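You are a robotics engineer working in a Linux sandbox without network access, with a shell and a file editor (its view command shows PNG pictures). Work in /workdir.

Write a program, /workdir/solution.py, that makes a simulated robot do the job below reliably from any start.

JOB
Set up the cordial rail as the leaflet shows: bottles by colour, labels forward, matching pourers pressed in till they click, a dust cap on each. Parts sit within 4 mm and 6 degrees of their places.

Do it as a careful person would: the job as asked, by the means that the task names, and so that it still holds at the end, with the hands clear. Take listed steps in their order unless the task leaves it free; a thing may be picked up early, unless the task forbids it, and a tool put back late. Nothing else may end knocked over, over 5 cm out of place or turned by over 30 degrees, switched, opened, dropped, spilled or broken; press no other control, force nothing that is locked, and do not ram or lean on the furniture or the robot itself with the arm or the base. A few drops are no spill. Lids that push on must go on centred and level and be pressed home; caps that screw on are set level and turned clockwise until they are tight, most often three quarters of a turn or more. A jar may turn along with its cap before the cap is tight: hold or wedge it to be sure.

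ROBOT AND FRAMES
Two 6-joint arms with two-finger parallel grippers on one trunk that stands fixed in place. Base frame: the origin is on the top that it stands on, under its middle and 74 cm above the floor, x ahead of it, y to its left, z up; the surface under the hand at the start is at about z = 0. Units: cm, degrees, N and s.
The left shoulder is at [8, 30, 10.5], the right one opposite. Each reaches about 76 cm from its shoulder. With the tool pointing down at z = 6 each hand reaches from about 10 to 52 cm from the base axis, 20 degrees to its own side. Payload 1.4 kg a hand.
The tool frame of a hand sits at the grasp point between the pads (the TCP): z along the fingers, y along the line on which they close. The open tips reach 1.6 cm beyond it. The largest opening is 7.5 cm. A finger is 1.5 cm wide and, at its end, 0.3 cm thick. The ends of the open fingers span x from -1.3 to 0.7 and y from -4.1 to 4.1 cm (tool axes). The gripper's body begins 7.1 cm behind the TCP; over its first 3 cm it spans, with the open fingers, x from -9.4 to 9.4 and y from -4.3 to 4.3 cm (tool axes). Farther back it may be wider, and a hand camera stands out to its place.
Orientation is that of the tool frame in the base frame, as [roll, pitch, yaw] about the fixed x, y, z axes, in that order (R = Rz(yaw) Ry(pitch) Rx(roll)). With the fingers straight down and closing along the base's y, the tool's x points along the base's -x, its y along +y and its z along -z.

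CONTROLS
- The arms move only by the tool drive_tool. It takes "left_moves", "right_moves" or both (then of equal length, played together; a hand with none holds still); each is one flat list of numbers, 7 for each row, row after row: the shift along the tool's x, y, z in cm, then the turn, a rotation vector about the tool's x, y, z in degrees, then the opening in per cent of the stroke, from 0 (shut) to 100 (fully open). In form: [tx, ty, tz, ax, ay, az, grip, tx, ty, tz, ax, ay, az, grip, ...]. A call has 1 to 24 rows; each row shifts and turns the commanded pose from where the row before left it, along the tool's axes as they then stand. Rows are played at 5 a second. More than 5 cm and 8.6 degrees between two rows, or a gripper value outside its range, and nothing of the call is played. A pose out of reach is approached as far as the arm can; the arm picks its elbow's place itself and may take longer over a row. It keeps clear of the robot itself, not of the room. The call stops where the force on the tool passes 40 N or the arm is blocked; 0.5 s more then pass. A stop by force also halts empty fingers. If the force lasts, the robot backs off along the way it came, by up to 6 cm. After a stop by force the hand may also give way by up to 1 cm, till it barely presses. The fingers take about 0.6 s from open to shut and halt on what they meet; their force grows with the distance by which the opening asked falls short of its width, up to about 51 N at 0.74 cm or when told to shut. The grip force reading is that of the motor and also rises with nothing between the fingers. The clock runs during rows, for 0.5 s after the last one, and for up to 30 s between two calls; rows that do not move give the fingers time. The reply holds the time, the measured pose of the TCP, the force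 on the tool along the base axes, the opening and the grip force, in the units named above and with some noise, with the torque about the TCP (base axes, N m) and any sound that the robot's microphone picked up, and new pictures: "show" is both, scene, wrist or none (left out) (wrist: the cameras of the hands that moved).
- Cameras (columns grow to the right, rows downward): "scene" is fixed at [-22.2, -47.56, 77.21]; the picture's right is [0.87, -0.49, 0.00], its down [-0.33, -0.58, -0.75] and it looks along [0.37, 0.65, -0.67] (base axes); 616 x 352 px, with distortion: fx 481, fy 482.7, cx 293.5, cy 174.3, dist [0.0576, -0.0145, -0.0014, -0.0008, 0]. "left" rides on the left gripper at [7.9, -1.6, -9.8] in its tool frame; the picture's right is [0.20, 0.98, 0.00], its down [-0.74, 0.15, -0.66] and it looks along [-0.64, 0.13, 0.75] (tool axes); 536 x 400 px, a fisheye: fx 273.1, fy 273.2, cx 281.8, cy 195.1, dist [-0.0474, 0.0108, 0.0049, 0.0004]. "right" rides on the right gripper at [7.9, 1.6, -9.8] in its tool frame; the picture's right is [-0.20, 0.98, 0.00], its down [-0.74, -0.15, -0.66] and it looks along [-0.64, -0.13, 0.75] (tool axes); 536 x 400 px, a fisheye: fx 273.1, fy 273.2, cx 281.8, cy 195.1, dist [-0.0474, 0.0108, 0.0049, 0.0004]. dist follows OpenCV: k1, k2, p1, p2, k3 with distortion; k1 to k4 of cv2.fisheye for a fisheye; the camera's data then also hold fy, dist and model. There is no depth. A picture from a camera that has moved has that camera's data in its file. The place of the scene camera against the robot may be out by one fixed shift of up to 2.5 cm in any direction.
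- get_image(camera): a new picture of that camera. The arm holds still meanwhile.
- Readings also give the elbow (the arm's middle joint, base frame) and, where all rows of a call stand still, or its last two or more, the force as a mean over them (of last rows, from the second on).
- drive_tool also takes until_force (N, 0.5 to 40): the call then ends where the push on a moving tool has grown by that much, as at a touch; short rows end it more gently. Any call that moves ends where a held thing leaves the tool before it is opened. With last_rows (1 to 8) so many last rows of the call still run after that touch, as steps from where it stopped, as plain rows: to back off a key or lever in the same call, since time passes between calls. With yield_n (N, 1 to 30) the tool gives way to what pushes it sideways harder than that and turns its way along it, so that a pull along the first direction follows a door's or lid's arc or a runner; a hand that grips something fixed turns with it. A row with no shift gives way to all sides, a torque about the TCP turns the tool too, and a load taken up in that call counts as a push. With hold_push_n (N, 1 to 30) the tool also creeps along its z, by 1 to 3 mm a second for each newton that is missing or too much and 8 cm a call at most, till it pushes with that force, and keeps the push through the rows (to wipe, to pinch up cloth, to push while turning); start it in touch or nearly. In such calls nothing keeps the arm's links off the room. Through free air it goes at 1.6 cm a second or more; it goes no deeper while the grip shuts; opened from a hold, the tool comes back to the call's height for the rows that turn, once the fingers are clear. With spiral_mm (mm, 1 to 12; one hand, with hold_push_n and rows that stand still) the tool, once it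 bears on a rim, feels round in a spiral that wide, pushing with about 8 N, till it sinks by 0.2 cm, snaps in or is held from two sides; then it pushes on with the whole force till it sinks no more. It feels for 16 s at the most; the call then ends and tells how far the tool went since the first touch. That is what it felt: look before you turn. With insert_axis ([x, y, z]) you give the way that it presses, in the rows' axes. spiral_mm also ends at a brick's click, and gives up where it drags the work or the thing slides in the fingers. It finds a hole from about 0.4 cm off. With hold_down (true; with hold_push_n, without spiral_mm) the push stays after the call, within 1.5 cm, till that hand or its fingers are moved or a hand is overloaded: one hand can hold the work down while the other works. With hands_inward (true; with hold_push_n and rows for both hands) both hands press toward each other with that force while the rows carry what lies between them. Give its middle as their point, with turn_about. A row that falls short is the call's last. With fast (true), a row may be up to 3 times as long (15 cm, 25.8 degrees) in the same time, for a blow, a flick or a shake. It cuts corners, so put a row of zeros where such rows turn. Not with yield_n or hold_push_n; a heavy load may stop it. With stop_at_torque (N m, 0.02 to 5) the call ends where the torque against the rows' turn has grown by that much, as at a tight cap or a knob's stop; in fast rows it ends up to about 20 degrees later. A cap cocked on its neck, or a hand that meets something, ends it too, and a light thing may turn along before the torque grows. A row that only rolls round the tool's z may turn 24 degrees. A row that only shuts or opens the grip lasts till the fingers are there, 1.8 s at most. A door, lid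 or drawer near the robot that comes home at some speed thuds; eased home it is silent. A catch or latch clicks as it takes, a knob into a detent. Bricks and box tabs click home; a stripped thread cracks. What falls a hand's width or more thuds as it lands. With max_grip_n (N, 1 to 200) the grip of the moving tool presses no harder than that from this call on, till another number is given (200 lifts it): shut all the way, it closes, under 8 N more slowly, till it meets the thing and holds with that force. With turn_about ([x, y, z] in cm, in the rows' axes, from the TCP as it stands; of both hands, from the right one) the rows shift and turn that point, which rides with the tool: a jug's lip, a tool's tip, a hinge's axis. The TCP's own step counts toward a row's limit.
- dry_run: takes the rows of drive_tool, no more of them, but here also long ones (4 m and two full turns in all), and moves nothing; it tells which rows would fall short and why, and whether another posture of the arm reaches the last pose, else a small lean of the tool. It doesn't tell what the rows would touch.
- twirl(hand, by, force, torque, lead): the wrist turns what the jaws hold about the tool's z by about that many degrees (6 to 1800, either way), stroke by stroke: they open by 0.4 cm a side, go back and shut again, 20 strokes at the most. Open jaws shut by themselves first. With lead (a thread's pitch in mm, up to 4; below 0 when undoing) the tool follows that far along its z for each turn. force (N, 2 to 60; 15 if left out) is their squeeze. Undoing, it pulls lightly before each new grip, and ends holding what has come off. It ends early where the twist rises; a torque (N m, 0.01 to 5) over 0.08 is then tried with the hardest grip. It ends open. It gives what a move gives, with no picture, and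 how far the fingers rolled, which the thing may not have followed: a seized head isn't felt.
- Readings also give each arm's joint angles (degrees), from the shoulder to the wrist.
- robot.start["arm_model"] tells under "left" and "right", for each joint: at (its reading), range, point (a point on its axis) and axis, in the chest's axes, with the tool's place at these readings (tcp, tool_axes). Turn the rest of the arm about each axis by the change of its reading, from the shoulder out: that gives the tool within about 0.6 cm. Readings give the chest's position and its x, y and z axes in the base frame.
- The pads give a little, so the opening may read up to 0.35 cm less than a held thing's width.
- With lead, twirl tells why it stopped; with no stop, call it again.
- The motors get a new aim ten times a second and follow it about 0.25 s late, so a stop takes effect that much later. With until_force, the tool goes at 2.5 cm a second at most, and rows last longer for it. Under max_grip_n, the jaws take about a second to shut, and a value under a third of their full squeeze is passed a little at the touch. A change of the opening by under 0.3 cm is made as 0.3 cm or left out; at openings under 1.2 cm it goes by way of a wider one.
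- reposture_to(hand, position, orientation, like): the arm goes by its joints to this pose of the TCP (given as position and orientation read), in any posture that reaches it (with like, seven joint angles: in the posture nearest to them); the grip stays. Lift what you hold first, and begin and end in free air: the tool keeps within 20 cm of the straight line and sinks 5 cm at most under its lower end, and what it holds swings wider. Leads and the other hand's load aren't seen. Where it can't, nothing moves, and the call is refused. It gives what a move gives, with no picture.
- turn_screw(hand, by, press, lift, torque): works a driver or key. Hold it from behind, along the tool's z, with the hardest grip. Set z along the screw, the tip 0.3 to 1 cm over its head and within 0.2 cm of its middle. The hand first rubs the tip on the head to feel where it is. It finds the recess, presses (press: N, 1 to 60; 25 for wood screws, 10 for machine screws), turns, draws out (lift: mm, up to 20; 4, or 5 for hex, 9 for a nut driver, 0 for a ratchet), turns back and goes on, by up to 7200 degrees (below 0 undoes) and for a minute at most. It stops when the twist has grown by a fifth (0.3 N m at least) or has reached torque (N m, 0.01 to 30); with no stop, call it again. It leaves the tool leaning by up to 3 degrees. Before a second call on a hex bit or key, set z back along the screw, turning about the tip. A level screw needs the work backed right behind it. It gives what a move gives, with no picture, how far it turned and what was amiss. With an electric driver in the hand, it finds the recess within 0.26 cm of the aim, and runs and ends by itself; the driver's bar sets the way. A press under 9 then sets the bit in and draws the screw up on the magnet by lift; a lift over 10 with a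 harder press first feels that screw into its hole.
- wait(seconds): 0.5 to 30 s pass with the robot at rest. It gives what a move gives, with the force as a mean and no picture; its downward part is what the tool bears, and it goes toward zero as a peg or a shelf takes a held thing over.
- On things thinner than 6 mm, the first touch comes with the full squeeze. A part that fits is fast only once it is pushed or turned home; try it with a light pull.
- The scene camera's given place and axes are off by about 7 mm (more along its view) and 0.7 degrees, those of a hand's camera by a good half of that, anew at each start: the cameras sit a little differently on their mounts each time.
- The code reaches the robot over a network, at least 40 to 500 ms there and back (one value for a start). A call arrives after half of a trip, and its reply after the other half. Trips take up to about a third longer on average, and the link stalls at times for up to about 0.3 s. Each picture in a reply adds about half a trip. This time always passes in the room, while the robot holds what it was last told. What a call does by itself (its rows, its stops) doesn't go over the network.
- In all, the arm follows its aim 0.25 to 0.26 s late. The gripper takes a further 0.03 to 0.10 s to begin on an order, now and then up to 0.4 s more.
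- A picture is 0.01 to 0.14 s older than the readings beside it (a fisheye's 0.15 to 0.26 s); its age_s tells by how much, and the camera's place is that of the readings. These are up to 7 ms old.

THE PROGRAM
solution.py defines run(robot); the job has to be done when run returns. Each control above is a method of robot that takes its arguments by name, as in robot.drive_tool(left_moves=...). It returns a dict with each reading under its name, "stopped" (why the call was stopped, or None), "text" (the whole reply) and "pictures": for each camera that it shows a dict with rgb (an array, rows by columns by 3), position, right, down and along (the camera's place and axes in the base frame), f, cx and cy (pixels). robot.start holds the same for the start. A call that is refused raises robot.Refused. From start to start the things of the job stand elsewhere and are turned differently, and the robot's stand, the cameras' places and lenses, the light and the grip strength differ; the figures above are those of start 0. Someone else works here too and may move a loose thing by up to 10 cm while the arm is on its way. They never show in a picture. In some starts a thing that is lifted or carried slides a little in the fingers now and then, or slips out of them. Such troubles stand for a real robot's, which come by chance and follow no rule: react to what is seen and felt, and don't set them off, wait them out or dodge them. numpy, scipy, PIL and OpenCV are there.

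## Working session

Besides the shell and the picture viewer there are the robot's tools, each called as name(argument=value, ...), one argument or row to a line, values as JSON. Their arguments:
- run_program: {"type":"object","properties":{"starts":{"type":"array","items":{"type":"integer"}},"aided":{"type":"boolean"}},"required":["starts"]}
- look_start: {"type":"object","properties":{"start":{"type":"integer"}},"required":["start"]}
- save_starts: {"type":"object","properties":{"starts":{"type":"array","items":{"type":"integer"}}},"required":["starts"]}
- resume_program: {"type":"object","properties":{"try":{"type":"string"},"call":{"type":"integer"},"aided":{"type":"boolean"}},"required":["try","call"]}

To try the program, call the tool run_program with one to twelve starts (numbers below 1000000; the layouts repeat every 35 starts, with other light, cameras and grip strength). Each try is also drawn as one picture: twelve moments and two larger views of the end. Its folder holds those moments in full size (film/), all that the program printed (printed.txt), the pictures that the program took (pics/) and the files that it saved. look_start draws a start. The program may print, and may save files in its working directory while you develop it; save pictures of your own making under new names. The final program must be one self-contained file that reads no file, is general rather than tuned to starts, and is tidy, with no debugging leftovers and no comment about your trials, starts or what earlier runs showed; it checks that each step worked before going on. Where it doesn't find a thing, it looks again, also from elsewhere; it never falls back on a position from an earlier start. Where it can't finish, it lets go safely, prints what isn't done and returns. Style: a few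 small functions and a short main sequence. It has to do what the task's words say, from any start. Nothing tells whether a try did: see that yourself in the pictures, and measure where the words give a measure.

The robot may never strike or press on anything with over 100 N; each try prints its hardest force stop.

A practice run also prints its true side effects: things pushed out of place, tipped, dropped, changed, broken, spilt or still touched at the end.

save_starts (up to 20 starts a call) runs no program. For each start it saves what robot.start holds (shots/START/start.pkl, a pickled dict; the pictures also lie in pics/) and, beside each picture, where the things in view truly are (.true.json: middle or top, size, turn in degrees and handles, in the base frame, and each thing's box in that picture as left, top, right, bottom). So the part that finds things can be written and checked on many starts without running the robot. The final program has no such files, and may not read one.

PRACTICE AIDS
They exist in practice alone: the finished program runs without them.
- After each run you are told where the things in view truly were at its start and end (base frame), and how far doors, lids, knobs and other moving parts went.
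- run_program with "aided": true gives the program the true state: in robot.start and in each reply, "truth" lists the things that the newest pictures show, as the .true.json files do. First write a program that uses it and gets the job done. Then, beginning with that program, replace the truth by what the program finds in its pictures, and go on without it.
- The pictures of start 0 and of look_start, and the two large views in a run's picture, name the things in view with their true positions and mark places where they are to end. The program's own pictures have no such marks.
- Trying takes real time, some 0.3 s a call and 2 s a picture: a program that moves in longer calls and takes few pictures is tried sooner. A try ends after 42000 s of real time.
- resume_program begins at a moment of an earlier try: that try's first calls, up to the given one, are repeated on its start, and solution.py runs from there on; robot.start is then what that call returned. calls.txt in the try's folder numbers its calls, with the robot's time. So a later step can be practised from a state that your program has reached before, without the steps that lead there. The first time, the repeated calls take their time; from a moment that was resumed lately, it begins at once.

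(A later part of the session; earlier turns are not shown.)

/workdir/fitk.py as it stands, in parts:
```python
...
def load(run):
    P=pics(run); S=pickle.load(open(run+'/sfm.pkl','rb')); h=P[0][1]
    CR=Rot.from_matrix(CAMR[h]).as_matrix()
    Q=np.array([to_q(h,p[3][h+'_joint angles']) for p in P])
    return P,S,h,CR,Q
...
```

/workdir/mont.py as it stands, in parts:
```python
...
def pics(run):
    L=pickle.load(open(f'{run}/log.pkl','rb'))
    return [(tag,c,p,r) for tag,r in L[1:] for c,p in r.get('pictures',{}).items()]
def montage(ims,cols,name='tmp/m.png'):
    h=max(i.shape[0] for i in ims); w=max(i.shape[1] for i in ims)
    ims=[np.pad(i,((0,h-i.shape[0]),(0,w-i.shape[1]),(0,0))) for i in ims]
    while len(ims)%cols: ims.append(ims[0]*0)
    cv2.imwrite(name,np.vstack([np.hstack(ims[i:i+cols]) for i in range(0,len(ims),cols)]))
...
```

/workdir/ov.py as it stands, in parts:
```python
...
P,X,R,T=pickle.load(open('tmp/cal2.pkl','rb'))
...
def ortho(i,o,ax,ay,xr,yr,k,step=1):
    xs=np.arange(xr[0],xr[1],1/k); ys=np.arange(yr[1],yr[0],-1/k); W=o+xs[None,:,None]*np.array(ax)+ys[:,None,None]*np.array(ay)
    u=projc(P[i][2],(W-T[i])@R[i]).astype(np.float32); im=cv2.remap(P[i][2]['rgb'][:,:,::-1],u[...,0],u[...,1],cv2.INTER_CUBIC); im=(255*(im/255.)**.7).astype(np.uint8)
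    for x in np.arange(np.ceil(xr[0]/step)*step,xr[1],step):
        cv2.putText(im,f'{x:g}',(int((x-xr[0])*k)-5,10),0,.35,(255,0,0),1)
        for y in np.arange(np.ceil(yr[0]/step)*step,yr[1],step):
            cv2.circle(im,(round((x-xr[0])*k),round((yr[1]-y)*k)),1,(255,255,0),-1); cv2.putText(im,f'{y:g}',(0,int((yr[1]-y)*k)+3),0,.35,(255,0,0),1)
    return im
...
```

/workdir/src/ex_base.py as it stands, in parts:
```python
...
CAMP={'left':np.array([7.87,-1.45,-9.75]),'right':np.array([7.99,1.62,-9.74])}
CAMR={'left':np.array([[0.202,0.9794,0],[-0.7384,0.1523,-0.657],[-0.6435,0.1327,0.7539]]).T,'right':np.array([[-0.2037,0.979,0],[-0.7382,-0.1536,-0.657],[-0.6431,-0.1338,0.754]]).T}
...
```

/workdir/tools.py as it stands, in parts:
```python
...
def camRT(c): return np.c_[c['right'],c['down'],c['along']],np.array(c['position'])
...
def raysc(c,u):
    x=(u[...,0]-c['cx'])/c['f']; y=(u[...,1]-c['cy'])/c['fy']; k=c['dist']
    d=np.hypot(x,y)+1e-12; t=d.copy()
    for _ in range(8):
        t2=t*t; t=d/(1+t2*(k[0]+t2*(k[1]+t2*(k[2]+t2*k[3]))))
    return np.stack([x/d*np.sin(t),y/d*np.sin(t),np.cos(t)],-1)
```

View /workdir/tmp/m.png

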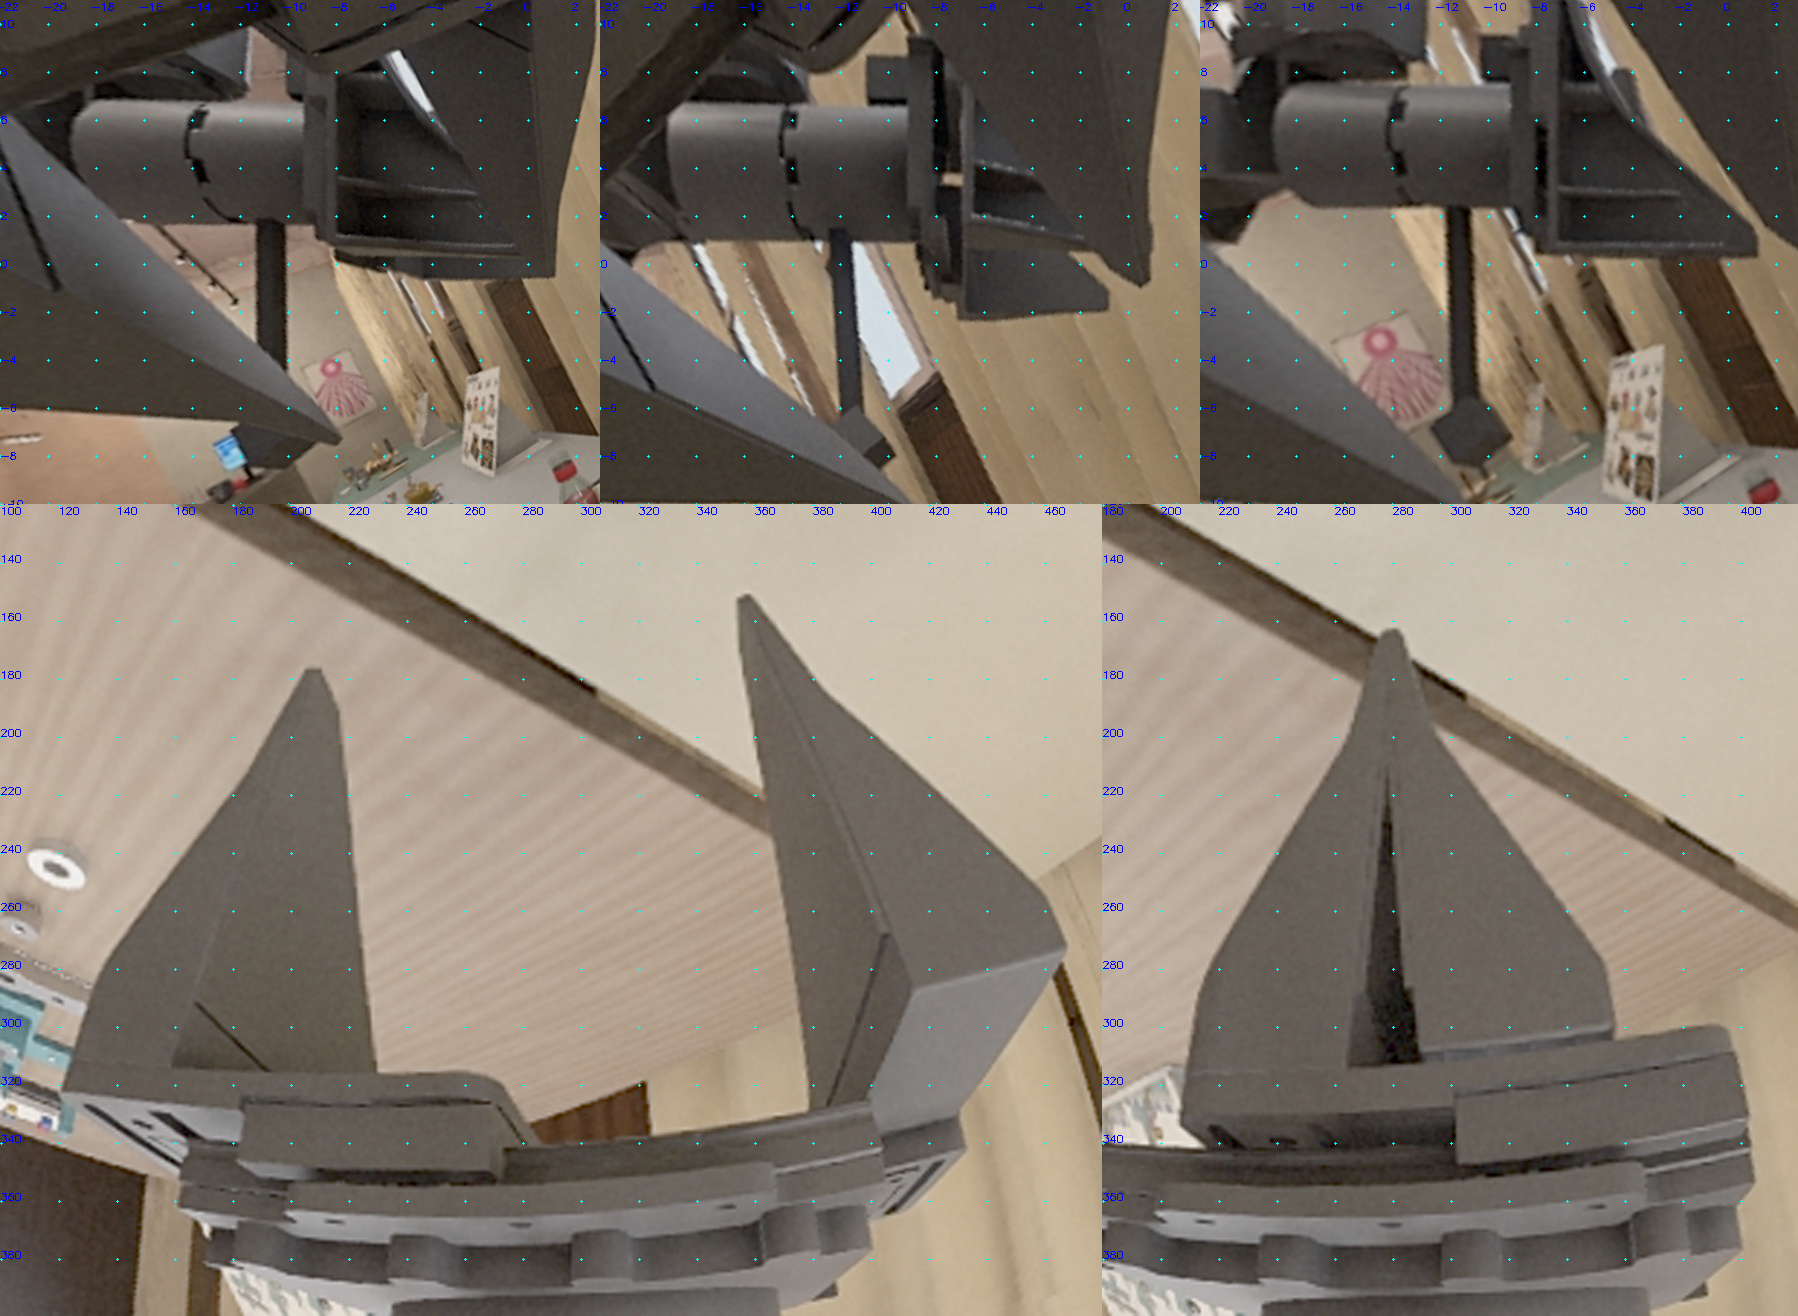

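```bash
cd /workdir; python3 - <<'E'
from ov import *
def tri(O,D):
    A=[np.eye(3)-np.outer(d,d)/(d@d) for d in D]; return np.linalg.solve(sum(A),sum(a@o for a,o in zip(A,O)))
obs={1:[(235,258),(155,152)],8:[(203,223),(121,140)],0:[(283,255),(127,35)],5:[(380,300),(527,177)]}
for k in (0,1):
    O=[];D=[]
    for s,v in obs.items():
        c=pickle.load(open(f'shots/{s}/start.pkl','rb'))['pictures']['scene']; r,p=camRT(c); O.append(p); D.append(r@[(v[k][0]-c['cx'])/c['f'],(v[k][1]-c['cy'])/c['fy'],1])
    print('mast',tri(O,D))
S=pickle.load(open('runs/006_start2/sfm.pkl','rb')); W=Rot.from_rotvec(X[:3]).as_matrix(); Y=(S['X']@W.T*(1+X[6])+X[3:6]); n=np.bincount(S['pt'],S['e']<1)
k=(Y[:,0]>66)&(Y[:,0]<130)&(n>=6); print(np.histogram(Y[k,0]-33.6,np.arange(32,80,2)))
c=pics('runs/007_start2')[9][2]; CR=Rot.from_matrix(CAMR['right']).as_matrix()@Rot.from_rotvec(np.radians(X[13:16])).as_matrix(); CP=CAMP['right']+X[16:19]
for n,s,a,b in (('tipB',1,(356.5,151.3),(278.3,163.2)),('tipA',-1,(208.5,177),(274.8,163.8)),('kneeB',1,(384,186),(293,200)),('shB',1,(461,257),(350,278)),('cornerB',1,(467,272),(353,301)),('innerB',1,(415,287),(287,309)),('cornerA',-1,(122,322),(204,333)),('shA',-1,(137,277),(212,283))):
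    print(n,tri([CP-[0,s*3.75,0],CP],[CR@raysc(c,np.array(a,float)),CR@raysc(c,np.array(b,float))]))
for u in ((212,178),(216.5,192),(223,260),(229,316)):
    d=CR@raysc(c,np.array(u,float)); print('A back edge',CP+d*(-3.75-CP[1])/d[1])
ims=[ortho(i,np.array([33.6,5.75,0]),[0,-1,0],[1,0,0],(-80,90),(-45,60),5,10) for i in (34,64)]; montage(ims,2)
E
```

```text
mast [ 0.86 -1.11 11.92]
mast [-15.8   -0.43  56.16]
(array([0, 1, 0, 2, 1, 1, 2, 2, 3, 0, 0, 1, 0, 0, 0, 0, 0, 0, 0, 0, 0, 0, 0]), array([32, 34, 36, 38, 40, 42, 44, 46, 48, 50, 52, 54, 56, 58, 60, 62, 64, 66, 68, 70, 72, 74, 76, 78]))
tipB [0.98 0.09 0.83]
tipA [ 0.32 -0.25  1.81]
kneeB [ 0.83  0.69 -1.73]
shB [ 0.98  2.32 -5.78]
cornerB [ 0.93  2.31 -6.44]
innerB [ 1.    0.43 -6.48]
cornerA [ 0.37 -2.42 -6.91]
shA [ 0.14 -2.57 -4.67]
A back edge [ 0.29 -3.75  1.64]
A back edge [-0.55 -3.75  1.43]
A back edge [-2.87 -3.75 -1.51]
A back edge [-4.58 -3.75 -4.08]
```

View /workdir/tmp/m.png

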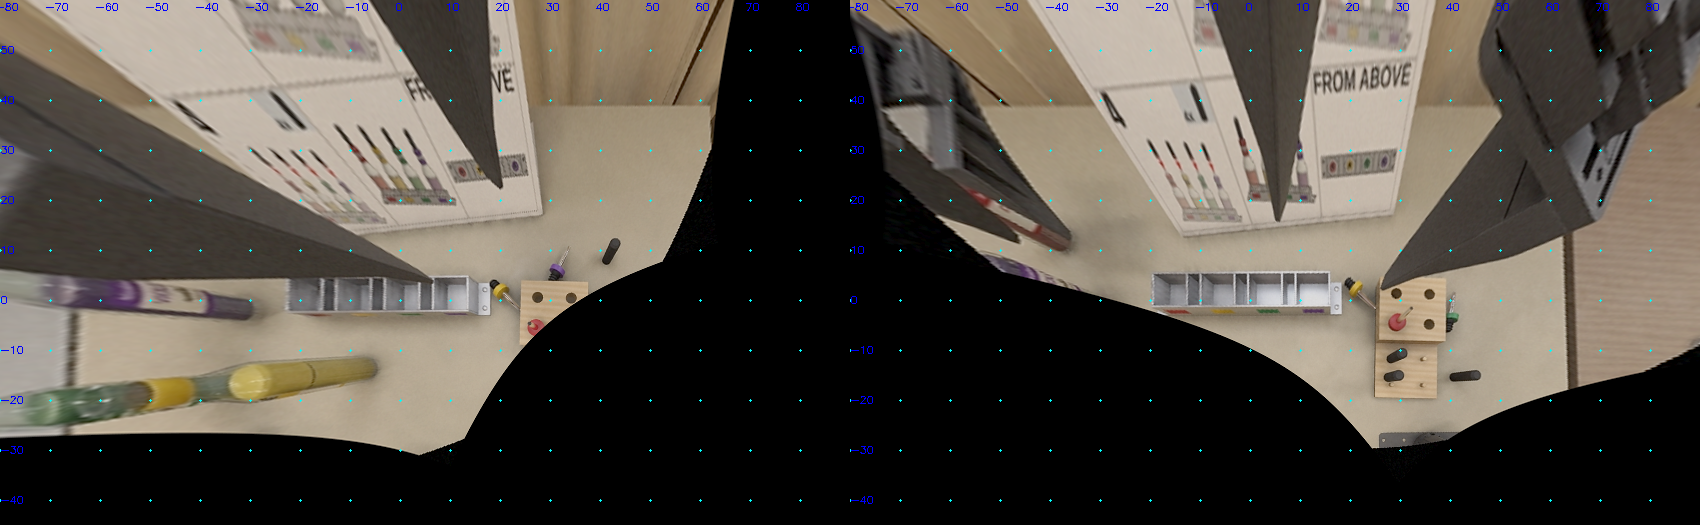

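```bash
cd /workdir && ls && cat src/kin.py src/ex_base.py
```

```text
anch.py
cal0.py
chk.py
dump.py
fit2.py
fitk.py
lay.py
mont.py
ov.py
pics
runs
sfm.py
shots
solution.py
src
start0
tmp
tools.py
import numpy as np
from scipy.spatial.transform import Rotation as Rot
SIDE = {'left': 1, 'right': -1}
UPPER, FORE, WRIST, HAND, CRANK, BEND = 26.4, 25.22, 7.4, 16.6, 4.4, np.radians(13.76)
def rot(axis, a):
    return Rot.from_euler(axis, a).as_matrix()
def to_q(hand, ang):
    s = -SIDE[hand]
    return np.radians([s*ang[0], ang[1], ang[3], ang[4], s*(ang[5]-90), s*ang[6]])
def fk(hand, q):
    R = rot('z', q[0]); p = np.array([6, 30.*SIDE[hand], 10.5]) + R @ [2, 0, 0]
    R = R @ rot('y', q[1]); p = p + R[:, 2]*UPPER
    p = p + (R @ rot('y', q[2]-BEND))[:, 2]*FORE
    R = R @ rot('y', q[2]+q[3]); p = p + R[:, 2]*WRIST
    R = R @ rot('x', q[4]) @ rot('z', q[5])
    return p + R @ [CRANK, 0, HAND], R
def ik(hand, p, R):
    w = p - R @ [CRANK, 0, HAND] - [6, 30.*SIDE[hand], 10.5]
    q0 = np.arctan2(w[1], w[0]); M = rot('z', -q0) @ R
    ph = np.arctan2(M[0, 2], M[2, 2]) % (2*np.pi); q4 = -np.arcsin(M[1, 2]); q5 = np.arctan2(M[1, 0], M[1, 1])
    a = np.hypot(w[0], w[1]) - 2 - WRIST*np.sin(ph); b = w[2] - WRIST*np.cos(ph)
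    c = (a*a+b*b-UPPER**2-FORE**2)/(2*UPPER*FORE)
    if abs(c) > 1: return None
    e = np.arccos(c); q1 = np.arctan2(a, b) - np.arctan2(FORE*np.sin(e), UPPER+FORE*c)
    return np.array([q0, q1, e+BEND, ph-q1-e-BEND, q4, q5])
LO=np.radians([-148,-88,2,-88,-88,-118]); HI=np.radians([148,118,175,88,88,118])
def ok(q): return q is not None and (q>LO).all() and (q<HI).all()
import pickle, time
CAMP={'left':np.array([7.87,-1.45,-9.75]),'right':np.array([7.99,1.62,-9.74])}
CAMR={'left':np.array([[0.202,0.9794,0],[-0.7384,0.1523,-0.657],[-0.6435,0.1327,0.7539]]).T,'right':np.array([[-0.2037,0.979,0],[-0.7382,-0.1536,-0.657],[-0.6431,-0.1338,0.754]]).T}
def tool(yaw,pitch,roll=0):
    return rot('z',np.radians(yaw))@rot('y',np.radians(180-pitch))@rot('z',np.radians(roll))
class Ex:
    def __init__(s,robot):
        s.r=robot; s.last=robot.start; s.grip={'left':100,'right':100}; s.log=[]
        s.rec('start',robot.start)
    def rec(s,tag,r):
        s.log.append((tag,r))
    def pose(s,h):
        return np.array(s.last[h+'_position']),Rot.from_euler('xyz',s.last[h+'_orientation'],degrees=True).as_matrix()
    def q(s,h): return to_q(h,s.last[h+'_joint angles'])
    def play(s,h,poses,start=None,**kw):
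        p,R=start or s.pose(h); rows=[]
        for p2,R2 in poses:
            rows.append([*(R.T@(p2-p)),*np.degrees(Rot.from_matrix(R.T@R2).as_rotvec()),s.grip[h]]); p,R=p2,R2
        for i in range(0,len(rows),24):
            s.last=s.r.drive_tool(**{h+'_moves':[float(v) for r in rows[i:i+24] for v in r]},**kw)
            if s.last['stopped']: print('STOP',s.last['stopped']); break
        pm,Rm=s.pose(h)
        print(h,'t',s.last['time'],'err',(pm-p).round(2),np.degrees(Rot.from_matrix(R.T@Rm).as_rotvec()).round(1),'qerr',np.degrees(s.q(h)-ik(h,p,R)).round(1),'F',s.last[h+'_force'])
    def goq(s,h,q):
        q0=s.q(h); n=1
        while True:
            P=[fk(h,q0+(q-q0)*t) for t in np.linspace(0,1,n+1)]
            if all(np.linalg.norm(a[0]-b[0])<4 and Rot.from_matrix(a[1].T@b[1]).magnitude()<np.radians(7.5) for a,b in zip(P,P[1:])): break
            n+=1
        s.play(h,P[1:]+[P[-1]])
    def go(s,h,p,R):
        q=ik(h,np.array(p,float),R); assert ok(q),(p,None if q is None else np.degrees(q))
        s.goq(h,q)
    def snap(s,h,tag=''):
        r=s.r.get_image(camera=h); s.rec(tag,{**s.last,**r}); return r
    def save(s): pickle.dump(s.log,open('log.pkl','wb'))
```

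```bash
cd /workdir && cat src/ex3.py && cat cal0.py && cat fit2.py && cat tools.py mont.py lay.py ov.py
```

```text
def look_pose(h,eye,at,roll=0):
    a=np.subtract(at,eye).astype(float); a/=np.linalg.norm(a)
    r=np.cross([0,0,1.],a); r/=np.linalg.norm(r); d=np.cross(a,r)
    R=np.c_[r,d,a]@rot('z',np.radians(roll))@CAMR[h].T
    R=Rot.from_matrix(R).as_matrix()
    return eye-R@CAMP[h],R
class C(Ex):
    cmd={}
    def sync(s,h,p,R):
        s.last=s.r.reposture_to(hand=h,position=list(map(float,p)),orientation=Rot.from_matrix(R).as_euler('xyz',degrees=True).tolist()); s.cmd[h]=ik(h,np.array(p,float),R); s.note(h,'sync')
    def note(s,h,tag): s.rec((tag,h,s.cmd[h].copy()),s.last)
    def goq(s,h,q,tag='',n=1,still=1,**kw):
        q0=s.cmd[h]
        while True:
            P=[fk(h,q0+(q-q0)*t) for t in np.linspace(0,1,n+1)]
            if all(np.linalg.norm(a[0]-b[0])<4 and Rot.from_matrix(a[1].T@b[1]).magnitude()<np.radians(7.5) for a,b in zip(P,P[1:])): break
            n+=1
        s.play(h,P[1:]+[P[-1]]*still,start=P[0],**kw); s.cmd[h]=q; s.note(h,tag)
def run(robot):
    e=C(robot); h='right'
    try:
        print(robot.dry_run(right_moves=[0,0,-30,0,0,0,100]))
        print(robot.dry_run(right_moves=[0,0,0,0,0,0,100]))
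        e.sync(h,[36,-40,14],tool(-15,10)); print(e.last['text'])
        q0=ik(h,np.array([34,-52,16.]),tool(-38,35)); e.goq(h,q0)
        for j in range(6):
            for d in (5,0,-5,0,.3,.6,.9,1.2,.9,.6,.3,0,-.3,-.6,-.9,-1.2):
                q=q0.copy(); q[j]+=np.radians(d); e.goq(h,q,f'j{j}')
        e.grip[h]=0
        for pitch,yaw in ((10,-38),(45,-38),(40,10)):
            e.goq(h,ik(h,np.array([32,-54,10.]),tool(yaw,pitch)))
            for z in (4,3,2,1.5,1,.5,0,-.5,-1,-2,-3,-4,-3,-2,-1,0,1,2,4,10):
                e.goq(h,ik(h,np.array([32,-54,z]),tool(yaw,pitch)),f'press{pitch}',n=2,still=3)
        e.grip[h]=100
        e.go(h,[34,-40,25],tool(0,35))
        e.play('left',[(np.array([40,29,14.]),tool(0,2)),(np.array([40,29,17.]),tool(0,8)),(np.array([40,29,20.]),tool(0,14)),(np.array([40,29,23.]),tool(0,20)),(np.array([40,29,26.]),tool(0,27))])
        e.sync('left',[40,24,30],tool(-10,45))
        e.go('left',[42,12,33],tool(-27,60))
        for eye in ([33,-8,33],[20,-8,32],[40,-12,30],[26,-12,42],[28,-20,34]):
            for roll in (0,20,-20,40,-40,60,-60,90,-90):
                q=ik(h,*look_pose(h,np.array(eye,float),[38,14,41],roll))
                if ok(q): e.goq(h,q); e.snap(h,'hand'); break
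        e.go(h,[34,-30,25],tool(0,35))
        e.go('left',[34,20,24],tool(30,30))
        for p,y,pi,ro in (([30,26,21],0,20,-40),([36,22,22],20,30,-40),([28,20,20],-20,20,60),([28,38,20],20,20,30)):
            q=ik('left',np.array(p,float),tool(y,pi,ro))
            if ok(q): e.goq('left',q); e.snap('left','b')
        for g in (100,60,30,10,0):
            e.grip[h]=g; e.goq(h,ik(h,np.array([30,-52,8.]),tool(-38,0)),still=4); e.snap(h,'grip')
    finally: e.save()
from tools import *
import time
def qr(h,r): return ik(h,np.array(r[h+'_position'])+[0,0,.03],Rot.from_euler('xyz',r[h+'_orientation'],degrees=True).as_matrix())
def feats(c,mask):
    g=cv2.cvtColor(c['rgb'],cv2.COLOR_RGB2GRAY)
    k,d=cv2.SIFT_create(contrastThreshold=0.02,enable_precise_upscale=True).detectAndCompute(g,mask); u=np.array([a.pt for a in k]); return raysc(c,u),np.sqrt(d/d.sum(1,keepdims=True))
def calib(P):
    F=[]; masks={}
    for h in SIDE:
        m=np.ones((400,536),np.uint8); poly=np.array([[205,160],[105,315],[150,400],[440,400],[478,260],[352,130],[335,150],[365,315],[235,300],[220,170]])
        if h=='left': poly=np.array([[200,140],[80,250],[120,400],[400,400],[445,320],[350,165],[330,180],[320,310],[190,315],[215,160]])
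        cv2.fillPoly(m,[poly],0); yy,xx=np.mgrid[:400,:536]; m[np.hypot(xx-281.8,yy-195.1)>285]=0; masks[h]=m
    F=[feats(p[2],masks[p[1]]) for p in P]; M=[]
    for i in range(len(P)):
        for j in range(i):
            S=F[i][1]@F[j][1].T; b=S.argmax(1); s=np.partition(S,-2,1)[:,-2:]; a=np.where((1-s[:,1]<.5*(1-s[:,0]))&(S.argmax(0)[b]==np.arange(len(b))))[0]; b=b[a]
            k=np.einsum('ij,ij->i',F[i][0][a],F[j][0][b])<np.cos(.01); a,b=a[k],b[k]
            if len(a)>=10: M.append(np.c_[a*0+i,a*0+j,F[i][0][a],F[j][0][b]][::len(a)//60+1])
    M=np.vstack(M); I,J=M[:,:2].T.astype(int); Q=[qr(p[1],p[3]) for p in P]
    def cams(x):
        R=[];T=[]
        for p,q in zip(P,Q):
            h=p[1]; y=x[:12] if h=='left' else x[12:]; t,r=fk(h,q+y[:6]); R.append(r@Rot.from_matrix(CAMR[h]).as_matrix()@Rot.from_rotvec(y[6:9]).as_matrix()); T.append(t+r@(CAMP[h]+y[9:]))
        return np.array(R),np.array(T)
    sig=np.tile(np.r_[np.radians([.7,.7,.7,4,4,4,.3,.3,.3]),.3,.3,.3],2)
    def err(x):
        R,T=cams(x); a=np.einsum('nij,nj->ni',R[I],M[:,2:5]); b=np.einsum('nij,nj->ni',R[J],M[:,5:]); t=T[I]-T[J]; ta=np.cross(t,a); tb=np.cross(t,b)
        return 273*(ta*b).sum(1)/np.sqrt((ta**2+tb**2).sum(1)+1e-3)
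    x=np.zeros(24)
    for sc in (15,6,2.5,1):
        def f(z): e=err(z*sig)/sc; return np.r_[e/np.sqrt(1+e*e)*.4,z]
        x=least_squares(f,x/sig,max_nfev=15).x*sig
    e=err(x); print(len(e),'med',np.median(abs(e)),[(np.degrees(y[:9]),y[9:]) for y in (x[:12],x[12:])])
    return x,cams(x)
if __name__=='__main__':
    P=pics('runs/005_start2')[:15]+pics('runs/007_start2')+pics('runs/006_start2')[25:50]
    t=time.time(); x,(R,T)=calib(P); print(time.time()-t)
    pickle.dump((P,x,R,T),open('tmp/cal2.pkl','wb'))
from cal0 import *
def chain(h,q,dl=np.zeros(6)):
    A=[];O=[]
    R = rot('z', q[0]); p = np.array([6, 30.*SIDE[h], 10.5]); A.append(np.array([0,0,1.]));O.append(p); p=p+R @ [2+dl[0], dl[4], 0]
    A.append(R[:,1]);O.append(p); R = R @ rot('y', q[1]); p = p + R[:, 2]*(UPPER+dl[1])
    A.append(R[:,1]);O.append(p); p = p + (R @ rot('y', q[2]-BEND))[:, 2]*(FORE+dl[2])
    A.append(R[:,1]);O.append(p); R = R @ rot('y', q[2]+q[3]); p = p + R[:, 2]*(WRIST+dl[3])+R[:,0]*dl[5]
    A.append(R[:,0]);O.append(p); R = R @ rot('x', q[4]) @ rot('z', q[5]); A.append(R[:,2]);O.append(p)
    return p + R @ [CRANK, 0, HAND], R, np.array(A), np.array(O)
def grav(h,q):
    p,R,A,O=chain(h,q); ms=[(1,(O[1]+O[2])/2,1.3),(2,(O[2]+O[3])/2,.9),(3,O[4],.5),(5,O[5]+R[:,2]*7+R[:,0]*.3,.9)]
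    return np.array([sum(np.cross(c-O[j],[0,0,-.0981*m])@A[j] for k,c,m in ms if k>=j) for j in range(6)])
if __name__=='__main__':
  for run in ('runs/006_start2','runs/006_start37','runs/006_start72'):
    P=pics(run); S=pickle.load(open(run+'/sfm.pkl','rb')); h='right'; idx=[i for i in range(20,65) if i!=58]
    Q=np.array([qr(h,P[i][3]) for i in idx]); G=np.array([grav(h,q) for q in Q]); CR=Rot.from_matrix(CAMR[h]).as_matrix()
    Dn=np.sign(Q-np.array([qr(h,P[i-1][3]) for i in idx]))
    def res(x,use):
        g=x[:7]; off=x[7:13]*[0,1,1,1,1,1]; mr=x[13:16]; mp=x[16:19]; bl=x[19:25]*('b' in use); c=x[25:31]*('c' in use); dl=x[31:37]*('l' in use); sg=x[37:43]*('s' in use); out=[]
        W=Rot.from_rotvec(g[:3]).as_matrix()
        for k,i in enumerate(idx):
            p,R,_,_=chain(h,Q[k]+np.radians(off-bl*Dn[k]+c*G[k]+sg*np.tanh(G[k]/[1,.5,.5,.1,.1,.02])),dl)
            out.append(np.r_[p+R@(CAMP[h]+mp)-(W@S['T'][i]*(1+g[6])+g[3:6]),np.degrees(Rot.from_matrix((R@CR@Rot.from_rotvec(np.radians(mr)).as_matrix()).T@W@S['R'][i]).as_rotvec())])
        return np.array(out)
    for use in ('b','bcs','bcsl'):
        r=least_squares(lambda x:np.r_[res(x,use).ravel()/.12,x[7:]/np.r_[1,1,1,9,9,9,.4,.4,.4,.4,.4,.4,[.5]*24]],np.zeros(43),method='lm',max_nfev=400); x=r.x
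        print(use,'rms',res(x,use).std(0),'g',np.degrees(x[:3]),x[3:6],x[6].round(3),'off',x[7:13],'m',x[13:19])
        if len(use)>=3: print('      bl',x[19:25],'c',x[25:31],'s',x[37:],'l',x[31:37])
        if use=='bcs' and run.endswith('t2'):
            W=Rot.from_rotvec(x[:3]).as_matrix(); pickle.dump((P,x,W@S['R'],S['T']@W.T*(1+x[6])+x[3:6]),open('tmp/cal2.pkl','wb'))
import pickle,json,cv2,numpy as np
from scipy.spatial.transform import Rotation as Rot
from scipy.optimize import least_squares
np.set_printoptions(precision=2,suppress=True,linewidth=200)
from mont import pics,montage
from lay import things
def camRT(c): return np.c_[c['right'],c['down'],c['along']],np.array(c['position'])
def projc(c,X):
    k=c['dist']
    if c['model']=='fisheye':
        r=np.hypot(X[...,0],X[...,1])+1e-12; t=np.arctan2(r,X[...,2]); t2=t*t
        s=t*(1+t2*(k[0]+t2*(k[1]+t2*(k[2]+t2*k[3]))))/r
        return np.stack([c['f']*X[...,0]*s+c['cx'],c['fy']*X[...,1]*s+c['cy']],-1)
    x,y=X[...,0]/X[...,2],X[...,1]/X[...,2]; r=x*x+y*y; s=1+k[0]*r+k[1]*r*r
    return np.stack([c['f']*(x*s+2*k[2]*x*y+k[3]*(r+2*x*x))+c['cx'],c['fy']*(y*s+k[2]*(r+2*y*y)+2*k[3]*x*y)+c['cy']],-1)
exec(open('/workdir/src/kin.py').read()); exec(open('/workdir/src/ex_base.py').read())
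def raysc(c,u):
    x=(u[...,0]-c['cx'])/c['f']; y=(u[...,1]-c['cy'])/c['fy']; k=c['dist']
    d=np.hypot(x,y)+1e-12; t=d.copy()
    for _ in range(8):
        t2=t*t; t=d/(1+t2*(k[0]+t2*(k[1]+t2*(k[2]+t2*k[3]))))
    return np.stack([x/d*np.sin(t),y/d*np.sin(t),np.cos(t)],-1)
import sys,pickle,cv2,numpy as np
def pics(run):
    L=pickle.load(open(f'{run}/log.pkl','rb'))
    return [(tag,c,p,r) for tag,r in L[1:] for c,p in r.get('pictures',{}).items()]
def montage(ims,cols,name='tmp/m.png'):
    h=max(i.shape[0] for i in ims); w=max(i.shape[1] for i in ims)
    ims=[np.pad(i,((0,h-i.shape[0]),(0,w-i.shape[1]),(0,0))) for i in ims]
    while len(ims)%cols: ims.append(ims[0]*0)
    cv2.imwrite(name,np.vstack([np.hstack(ims[i:i+cols]) for i in range(0,len(ims),cols)]))
if __name__=='__main__':
    P=pics(sys.argv[1]); k=float(sys.argv[2]); cols=int(sys.argv[3]); idx=[int(a) for a in sys.argv[4:]] or range(len(P))
    ims=[]
    for i in idx:
        im=P[i][2]['rgb'][:,:,::-1]
        if P[i][1]!='scene': im=im[::-1,::-1]
        im=cv2.resize(im,None,fx=k,fy=k,interpolation=cv2.INTER_CUBIC); cv2.putText(im,f'{i} {P[i][0]}',(5,20),0,.7,(0,255,0),2); ims.append(im)
    montage(ims,cols)
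import json,pickle,glob,numpy as np,cv2
def things(s):
    T={}
    for c in ['scene','left','right']:
        for t in json.load(open(f'shots/{s}/pics/000_{c}.true.json'))['things']:
            T[(t['name'],tuple(t.get('centre',t.get('top',[]))))]=t
    return list(T.values())
COL={'cherry':(0,0,255),'red':(0,0,255),'lemon':(0,200,220),'yellow':(0,200,220),'mint':(0,160,0),'green':(0,160,0),'violet':(200,0,140),'purple':(200,0,140),'black':(0,0,0),'leaflet':(150,150,150),'pourer':(50,120,180)}
if __name__=='__main__':
  ims=[]
  names=set()
  for s in range(35):
    k=2.3
    im=np.full((250,370,3),255,np.uint8)
    P=lambda x,y:(int(185-k*y),int(220-k*x))
    for y in(30,-30): 
        cv2.circle(im,P(6,y),int(4*k),(90,90,90),-1)
        cv2.circle(im,P(6,y),int(50*k),(220,220,220),1)
    cv2.circle(im,P(0,0),int(4.5*k),(160,90,90),-1)
    n=0
    for t in things(s):
        names.add(t['name'])
        c=COL.get(t['name'].split()[0],(255,0,0)); x,y,z=t['centre']; a=np.radians(t['yaw'])
        n+=1
        if t['name'] in('leaflet','pourer holder'):
            w,h=t['size'][:2]
            pts=[P(x+np.cos(a)*u*w/2-np.sin(a)*v*h/2,y+np.sin(a)*u*w/2+np.cos(a)*v*h/2) for u,v in((1,1),(1,-1),(-1,-1),(-1,1))]
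            cv2.polylines(im,[np.array(pts)],True,c,1)
        elif t['tilt']>30: cv2.drawMarker(im,P(x,y),c,cv2.MARKER_TILTED_CROSS,7,2)
        else: cv2.circle(im,P(x,y),int(t['size'][0]/2*k+.5),c,-1)
    cv2.putText(im,f'{s} n={n}',(5,20),0,.6,(0,0,0),1); cv2.rectangle(im,(0,0),(369,249),(0,0,0))
    ims.append(im)
  cv2.imwrite('tmp/lay.png',np.vstack([np.hstack(ims[i:i+5]) for i in range(0,35,5)]))
  print(names)
from cal0 import *
P,X,R,T=pickle.load(open('tmp/cal2.pkl','rb'))
def view(i,at,half,n=480,up=(0,0,1)):
    a=at-T[i]; d=np.linalg.norm(a); a/=d; r=np.cross(a,up); r/=np.linalg.norm(r); dn=np.cross(a,r); f=n/2/half*d
    yy,xx=np.mgrid[:n,:n]; W=a+((xx-n/2)[...,None]*r+(yy-n/2)[...,None]*dn)/f
    u=projc(P[i][2],W@R[i]).astype(np.float32); im=cv2.remap(P[i][2]['rgb'][:,:,::-1],u[...,0],u[...,1],cv2.INTER_CUBIC)
    im=(255*(im/255.)**.7).astype(np.uint8); cv2.putText(im,str(i),(5,20),0,.6,(0,255,0),1)
    def pr(Y): Y=(np.array(Y)-T[i])@np.c_[r,dn,a]; return Y[...,:2]/Y[...,2:]*f+n/2
    return im,pr
def ortho(i,o,ax,ay,xr,yr,k,step=1):
    xs=np.arange(xr[0],xr[1],1/k); ys=np.arange(yr[1],yr[0],-1/k); W=o+xs[None,:,None]*np.array(ax)+ys[:,None,None]*np.array(ay)
    u=projc(P[i][2],(W-T[i])@R[i]).astype(np.float32); im=cv2.remap(P[i][2]['rgb'][:,:,::-1],u[...,0],u[...,1],cv2.INTER_CUBIC); im=(255*(im/255.)**.7).astype(np.uint8)
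    for x in np.arange(np.ceil(xr[0]/step)*step,xr[1],step):
        cv2.putText(im,f'{x:g}',(int((x-xr[0])*k)-5,10),0,.35,(255,0,0),1)
        for y in np.arange(np.ceil(yr[0]/step)*step,yr[1],step):
            cv2.circle(im,(round((x-xr[0])*k),round((yr[1]-y)*k)),1,(255,255,0),-1); cv2.putText(im,f'{y:g}',(0,int((yr[1]-y)*k)+3),0,.35,(255,0,0),1)
    return im
def line(im,pr,pts,c=(255,255,0),closed=False): cv2.polylines(im,[(pr(pts)*16).round().astype(np.int32)],closed,c,1,cv2.LINE_AA,4)
```

View /workdir/start0/pics/000_scene.png

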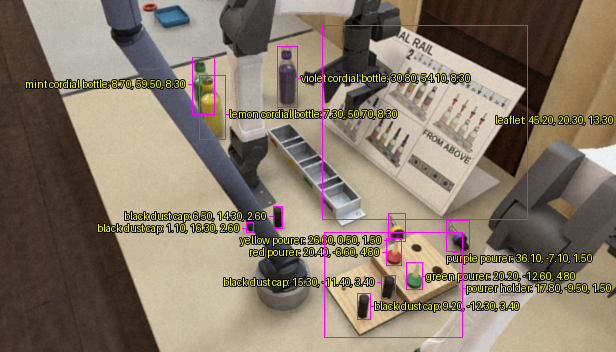

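```bash
cd /workdir && python3 lay.py && python3 mont.py runs/006_start2 0.9 3 2 8 14 22 30 36 44 50 60
```

```text
{'cherry cordial bottle', 'leaflet', 'green pourer', 'mint cordial bottle', 'scrap tray', 'violet cordial bottle', 'black dust cap', 'lemon cordial bottle', 'yellow pourer', 'purple pourer', 'pourer holder', 'red pourer'}
```

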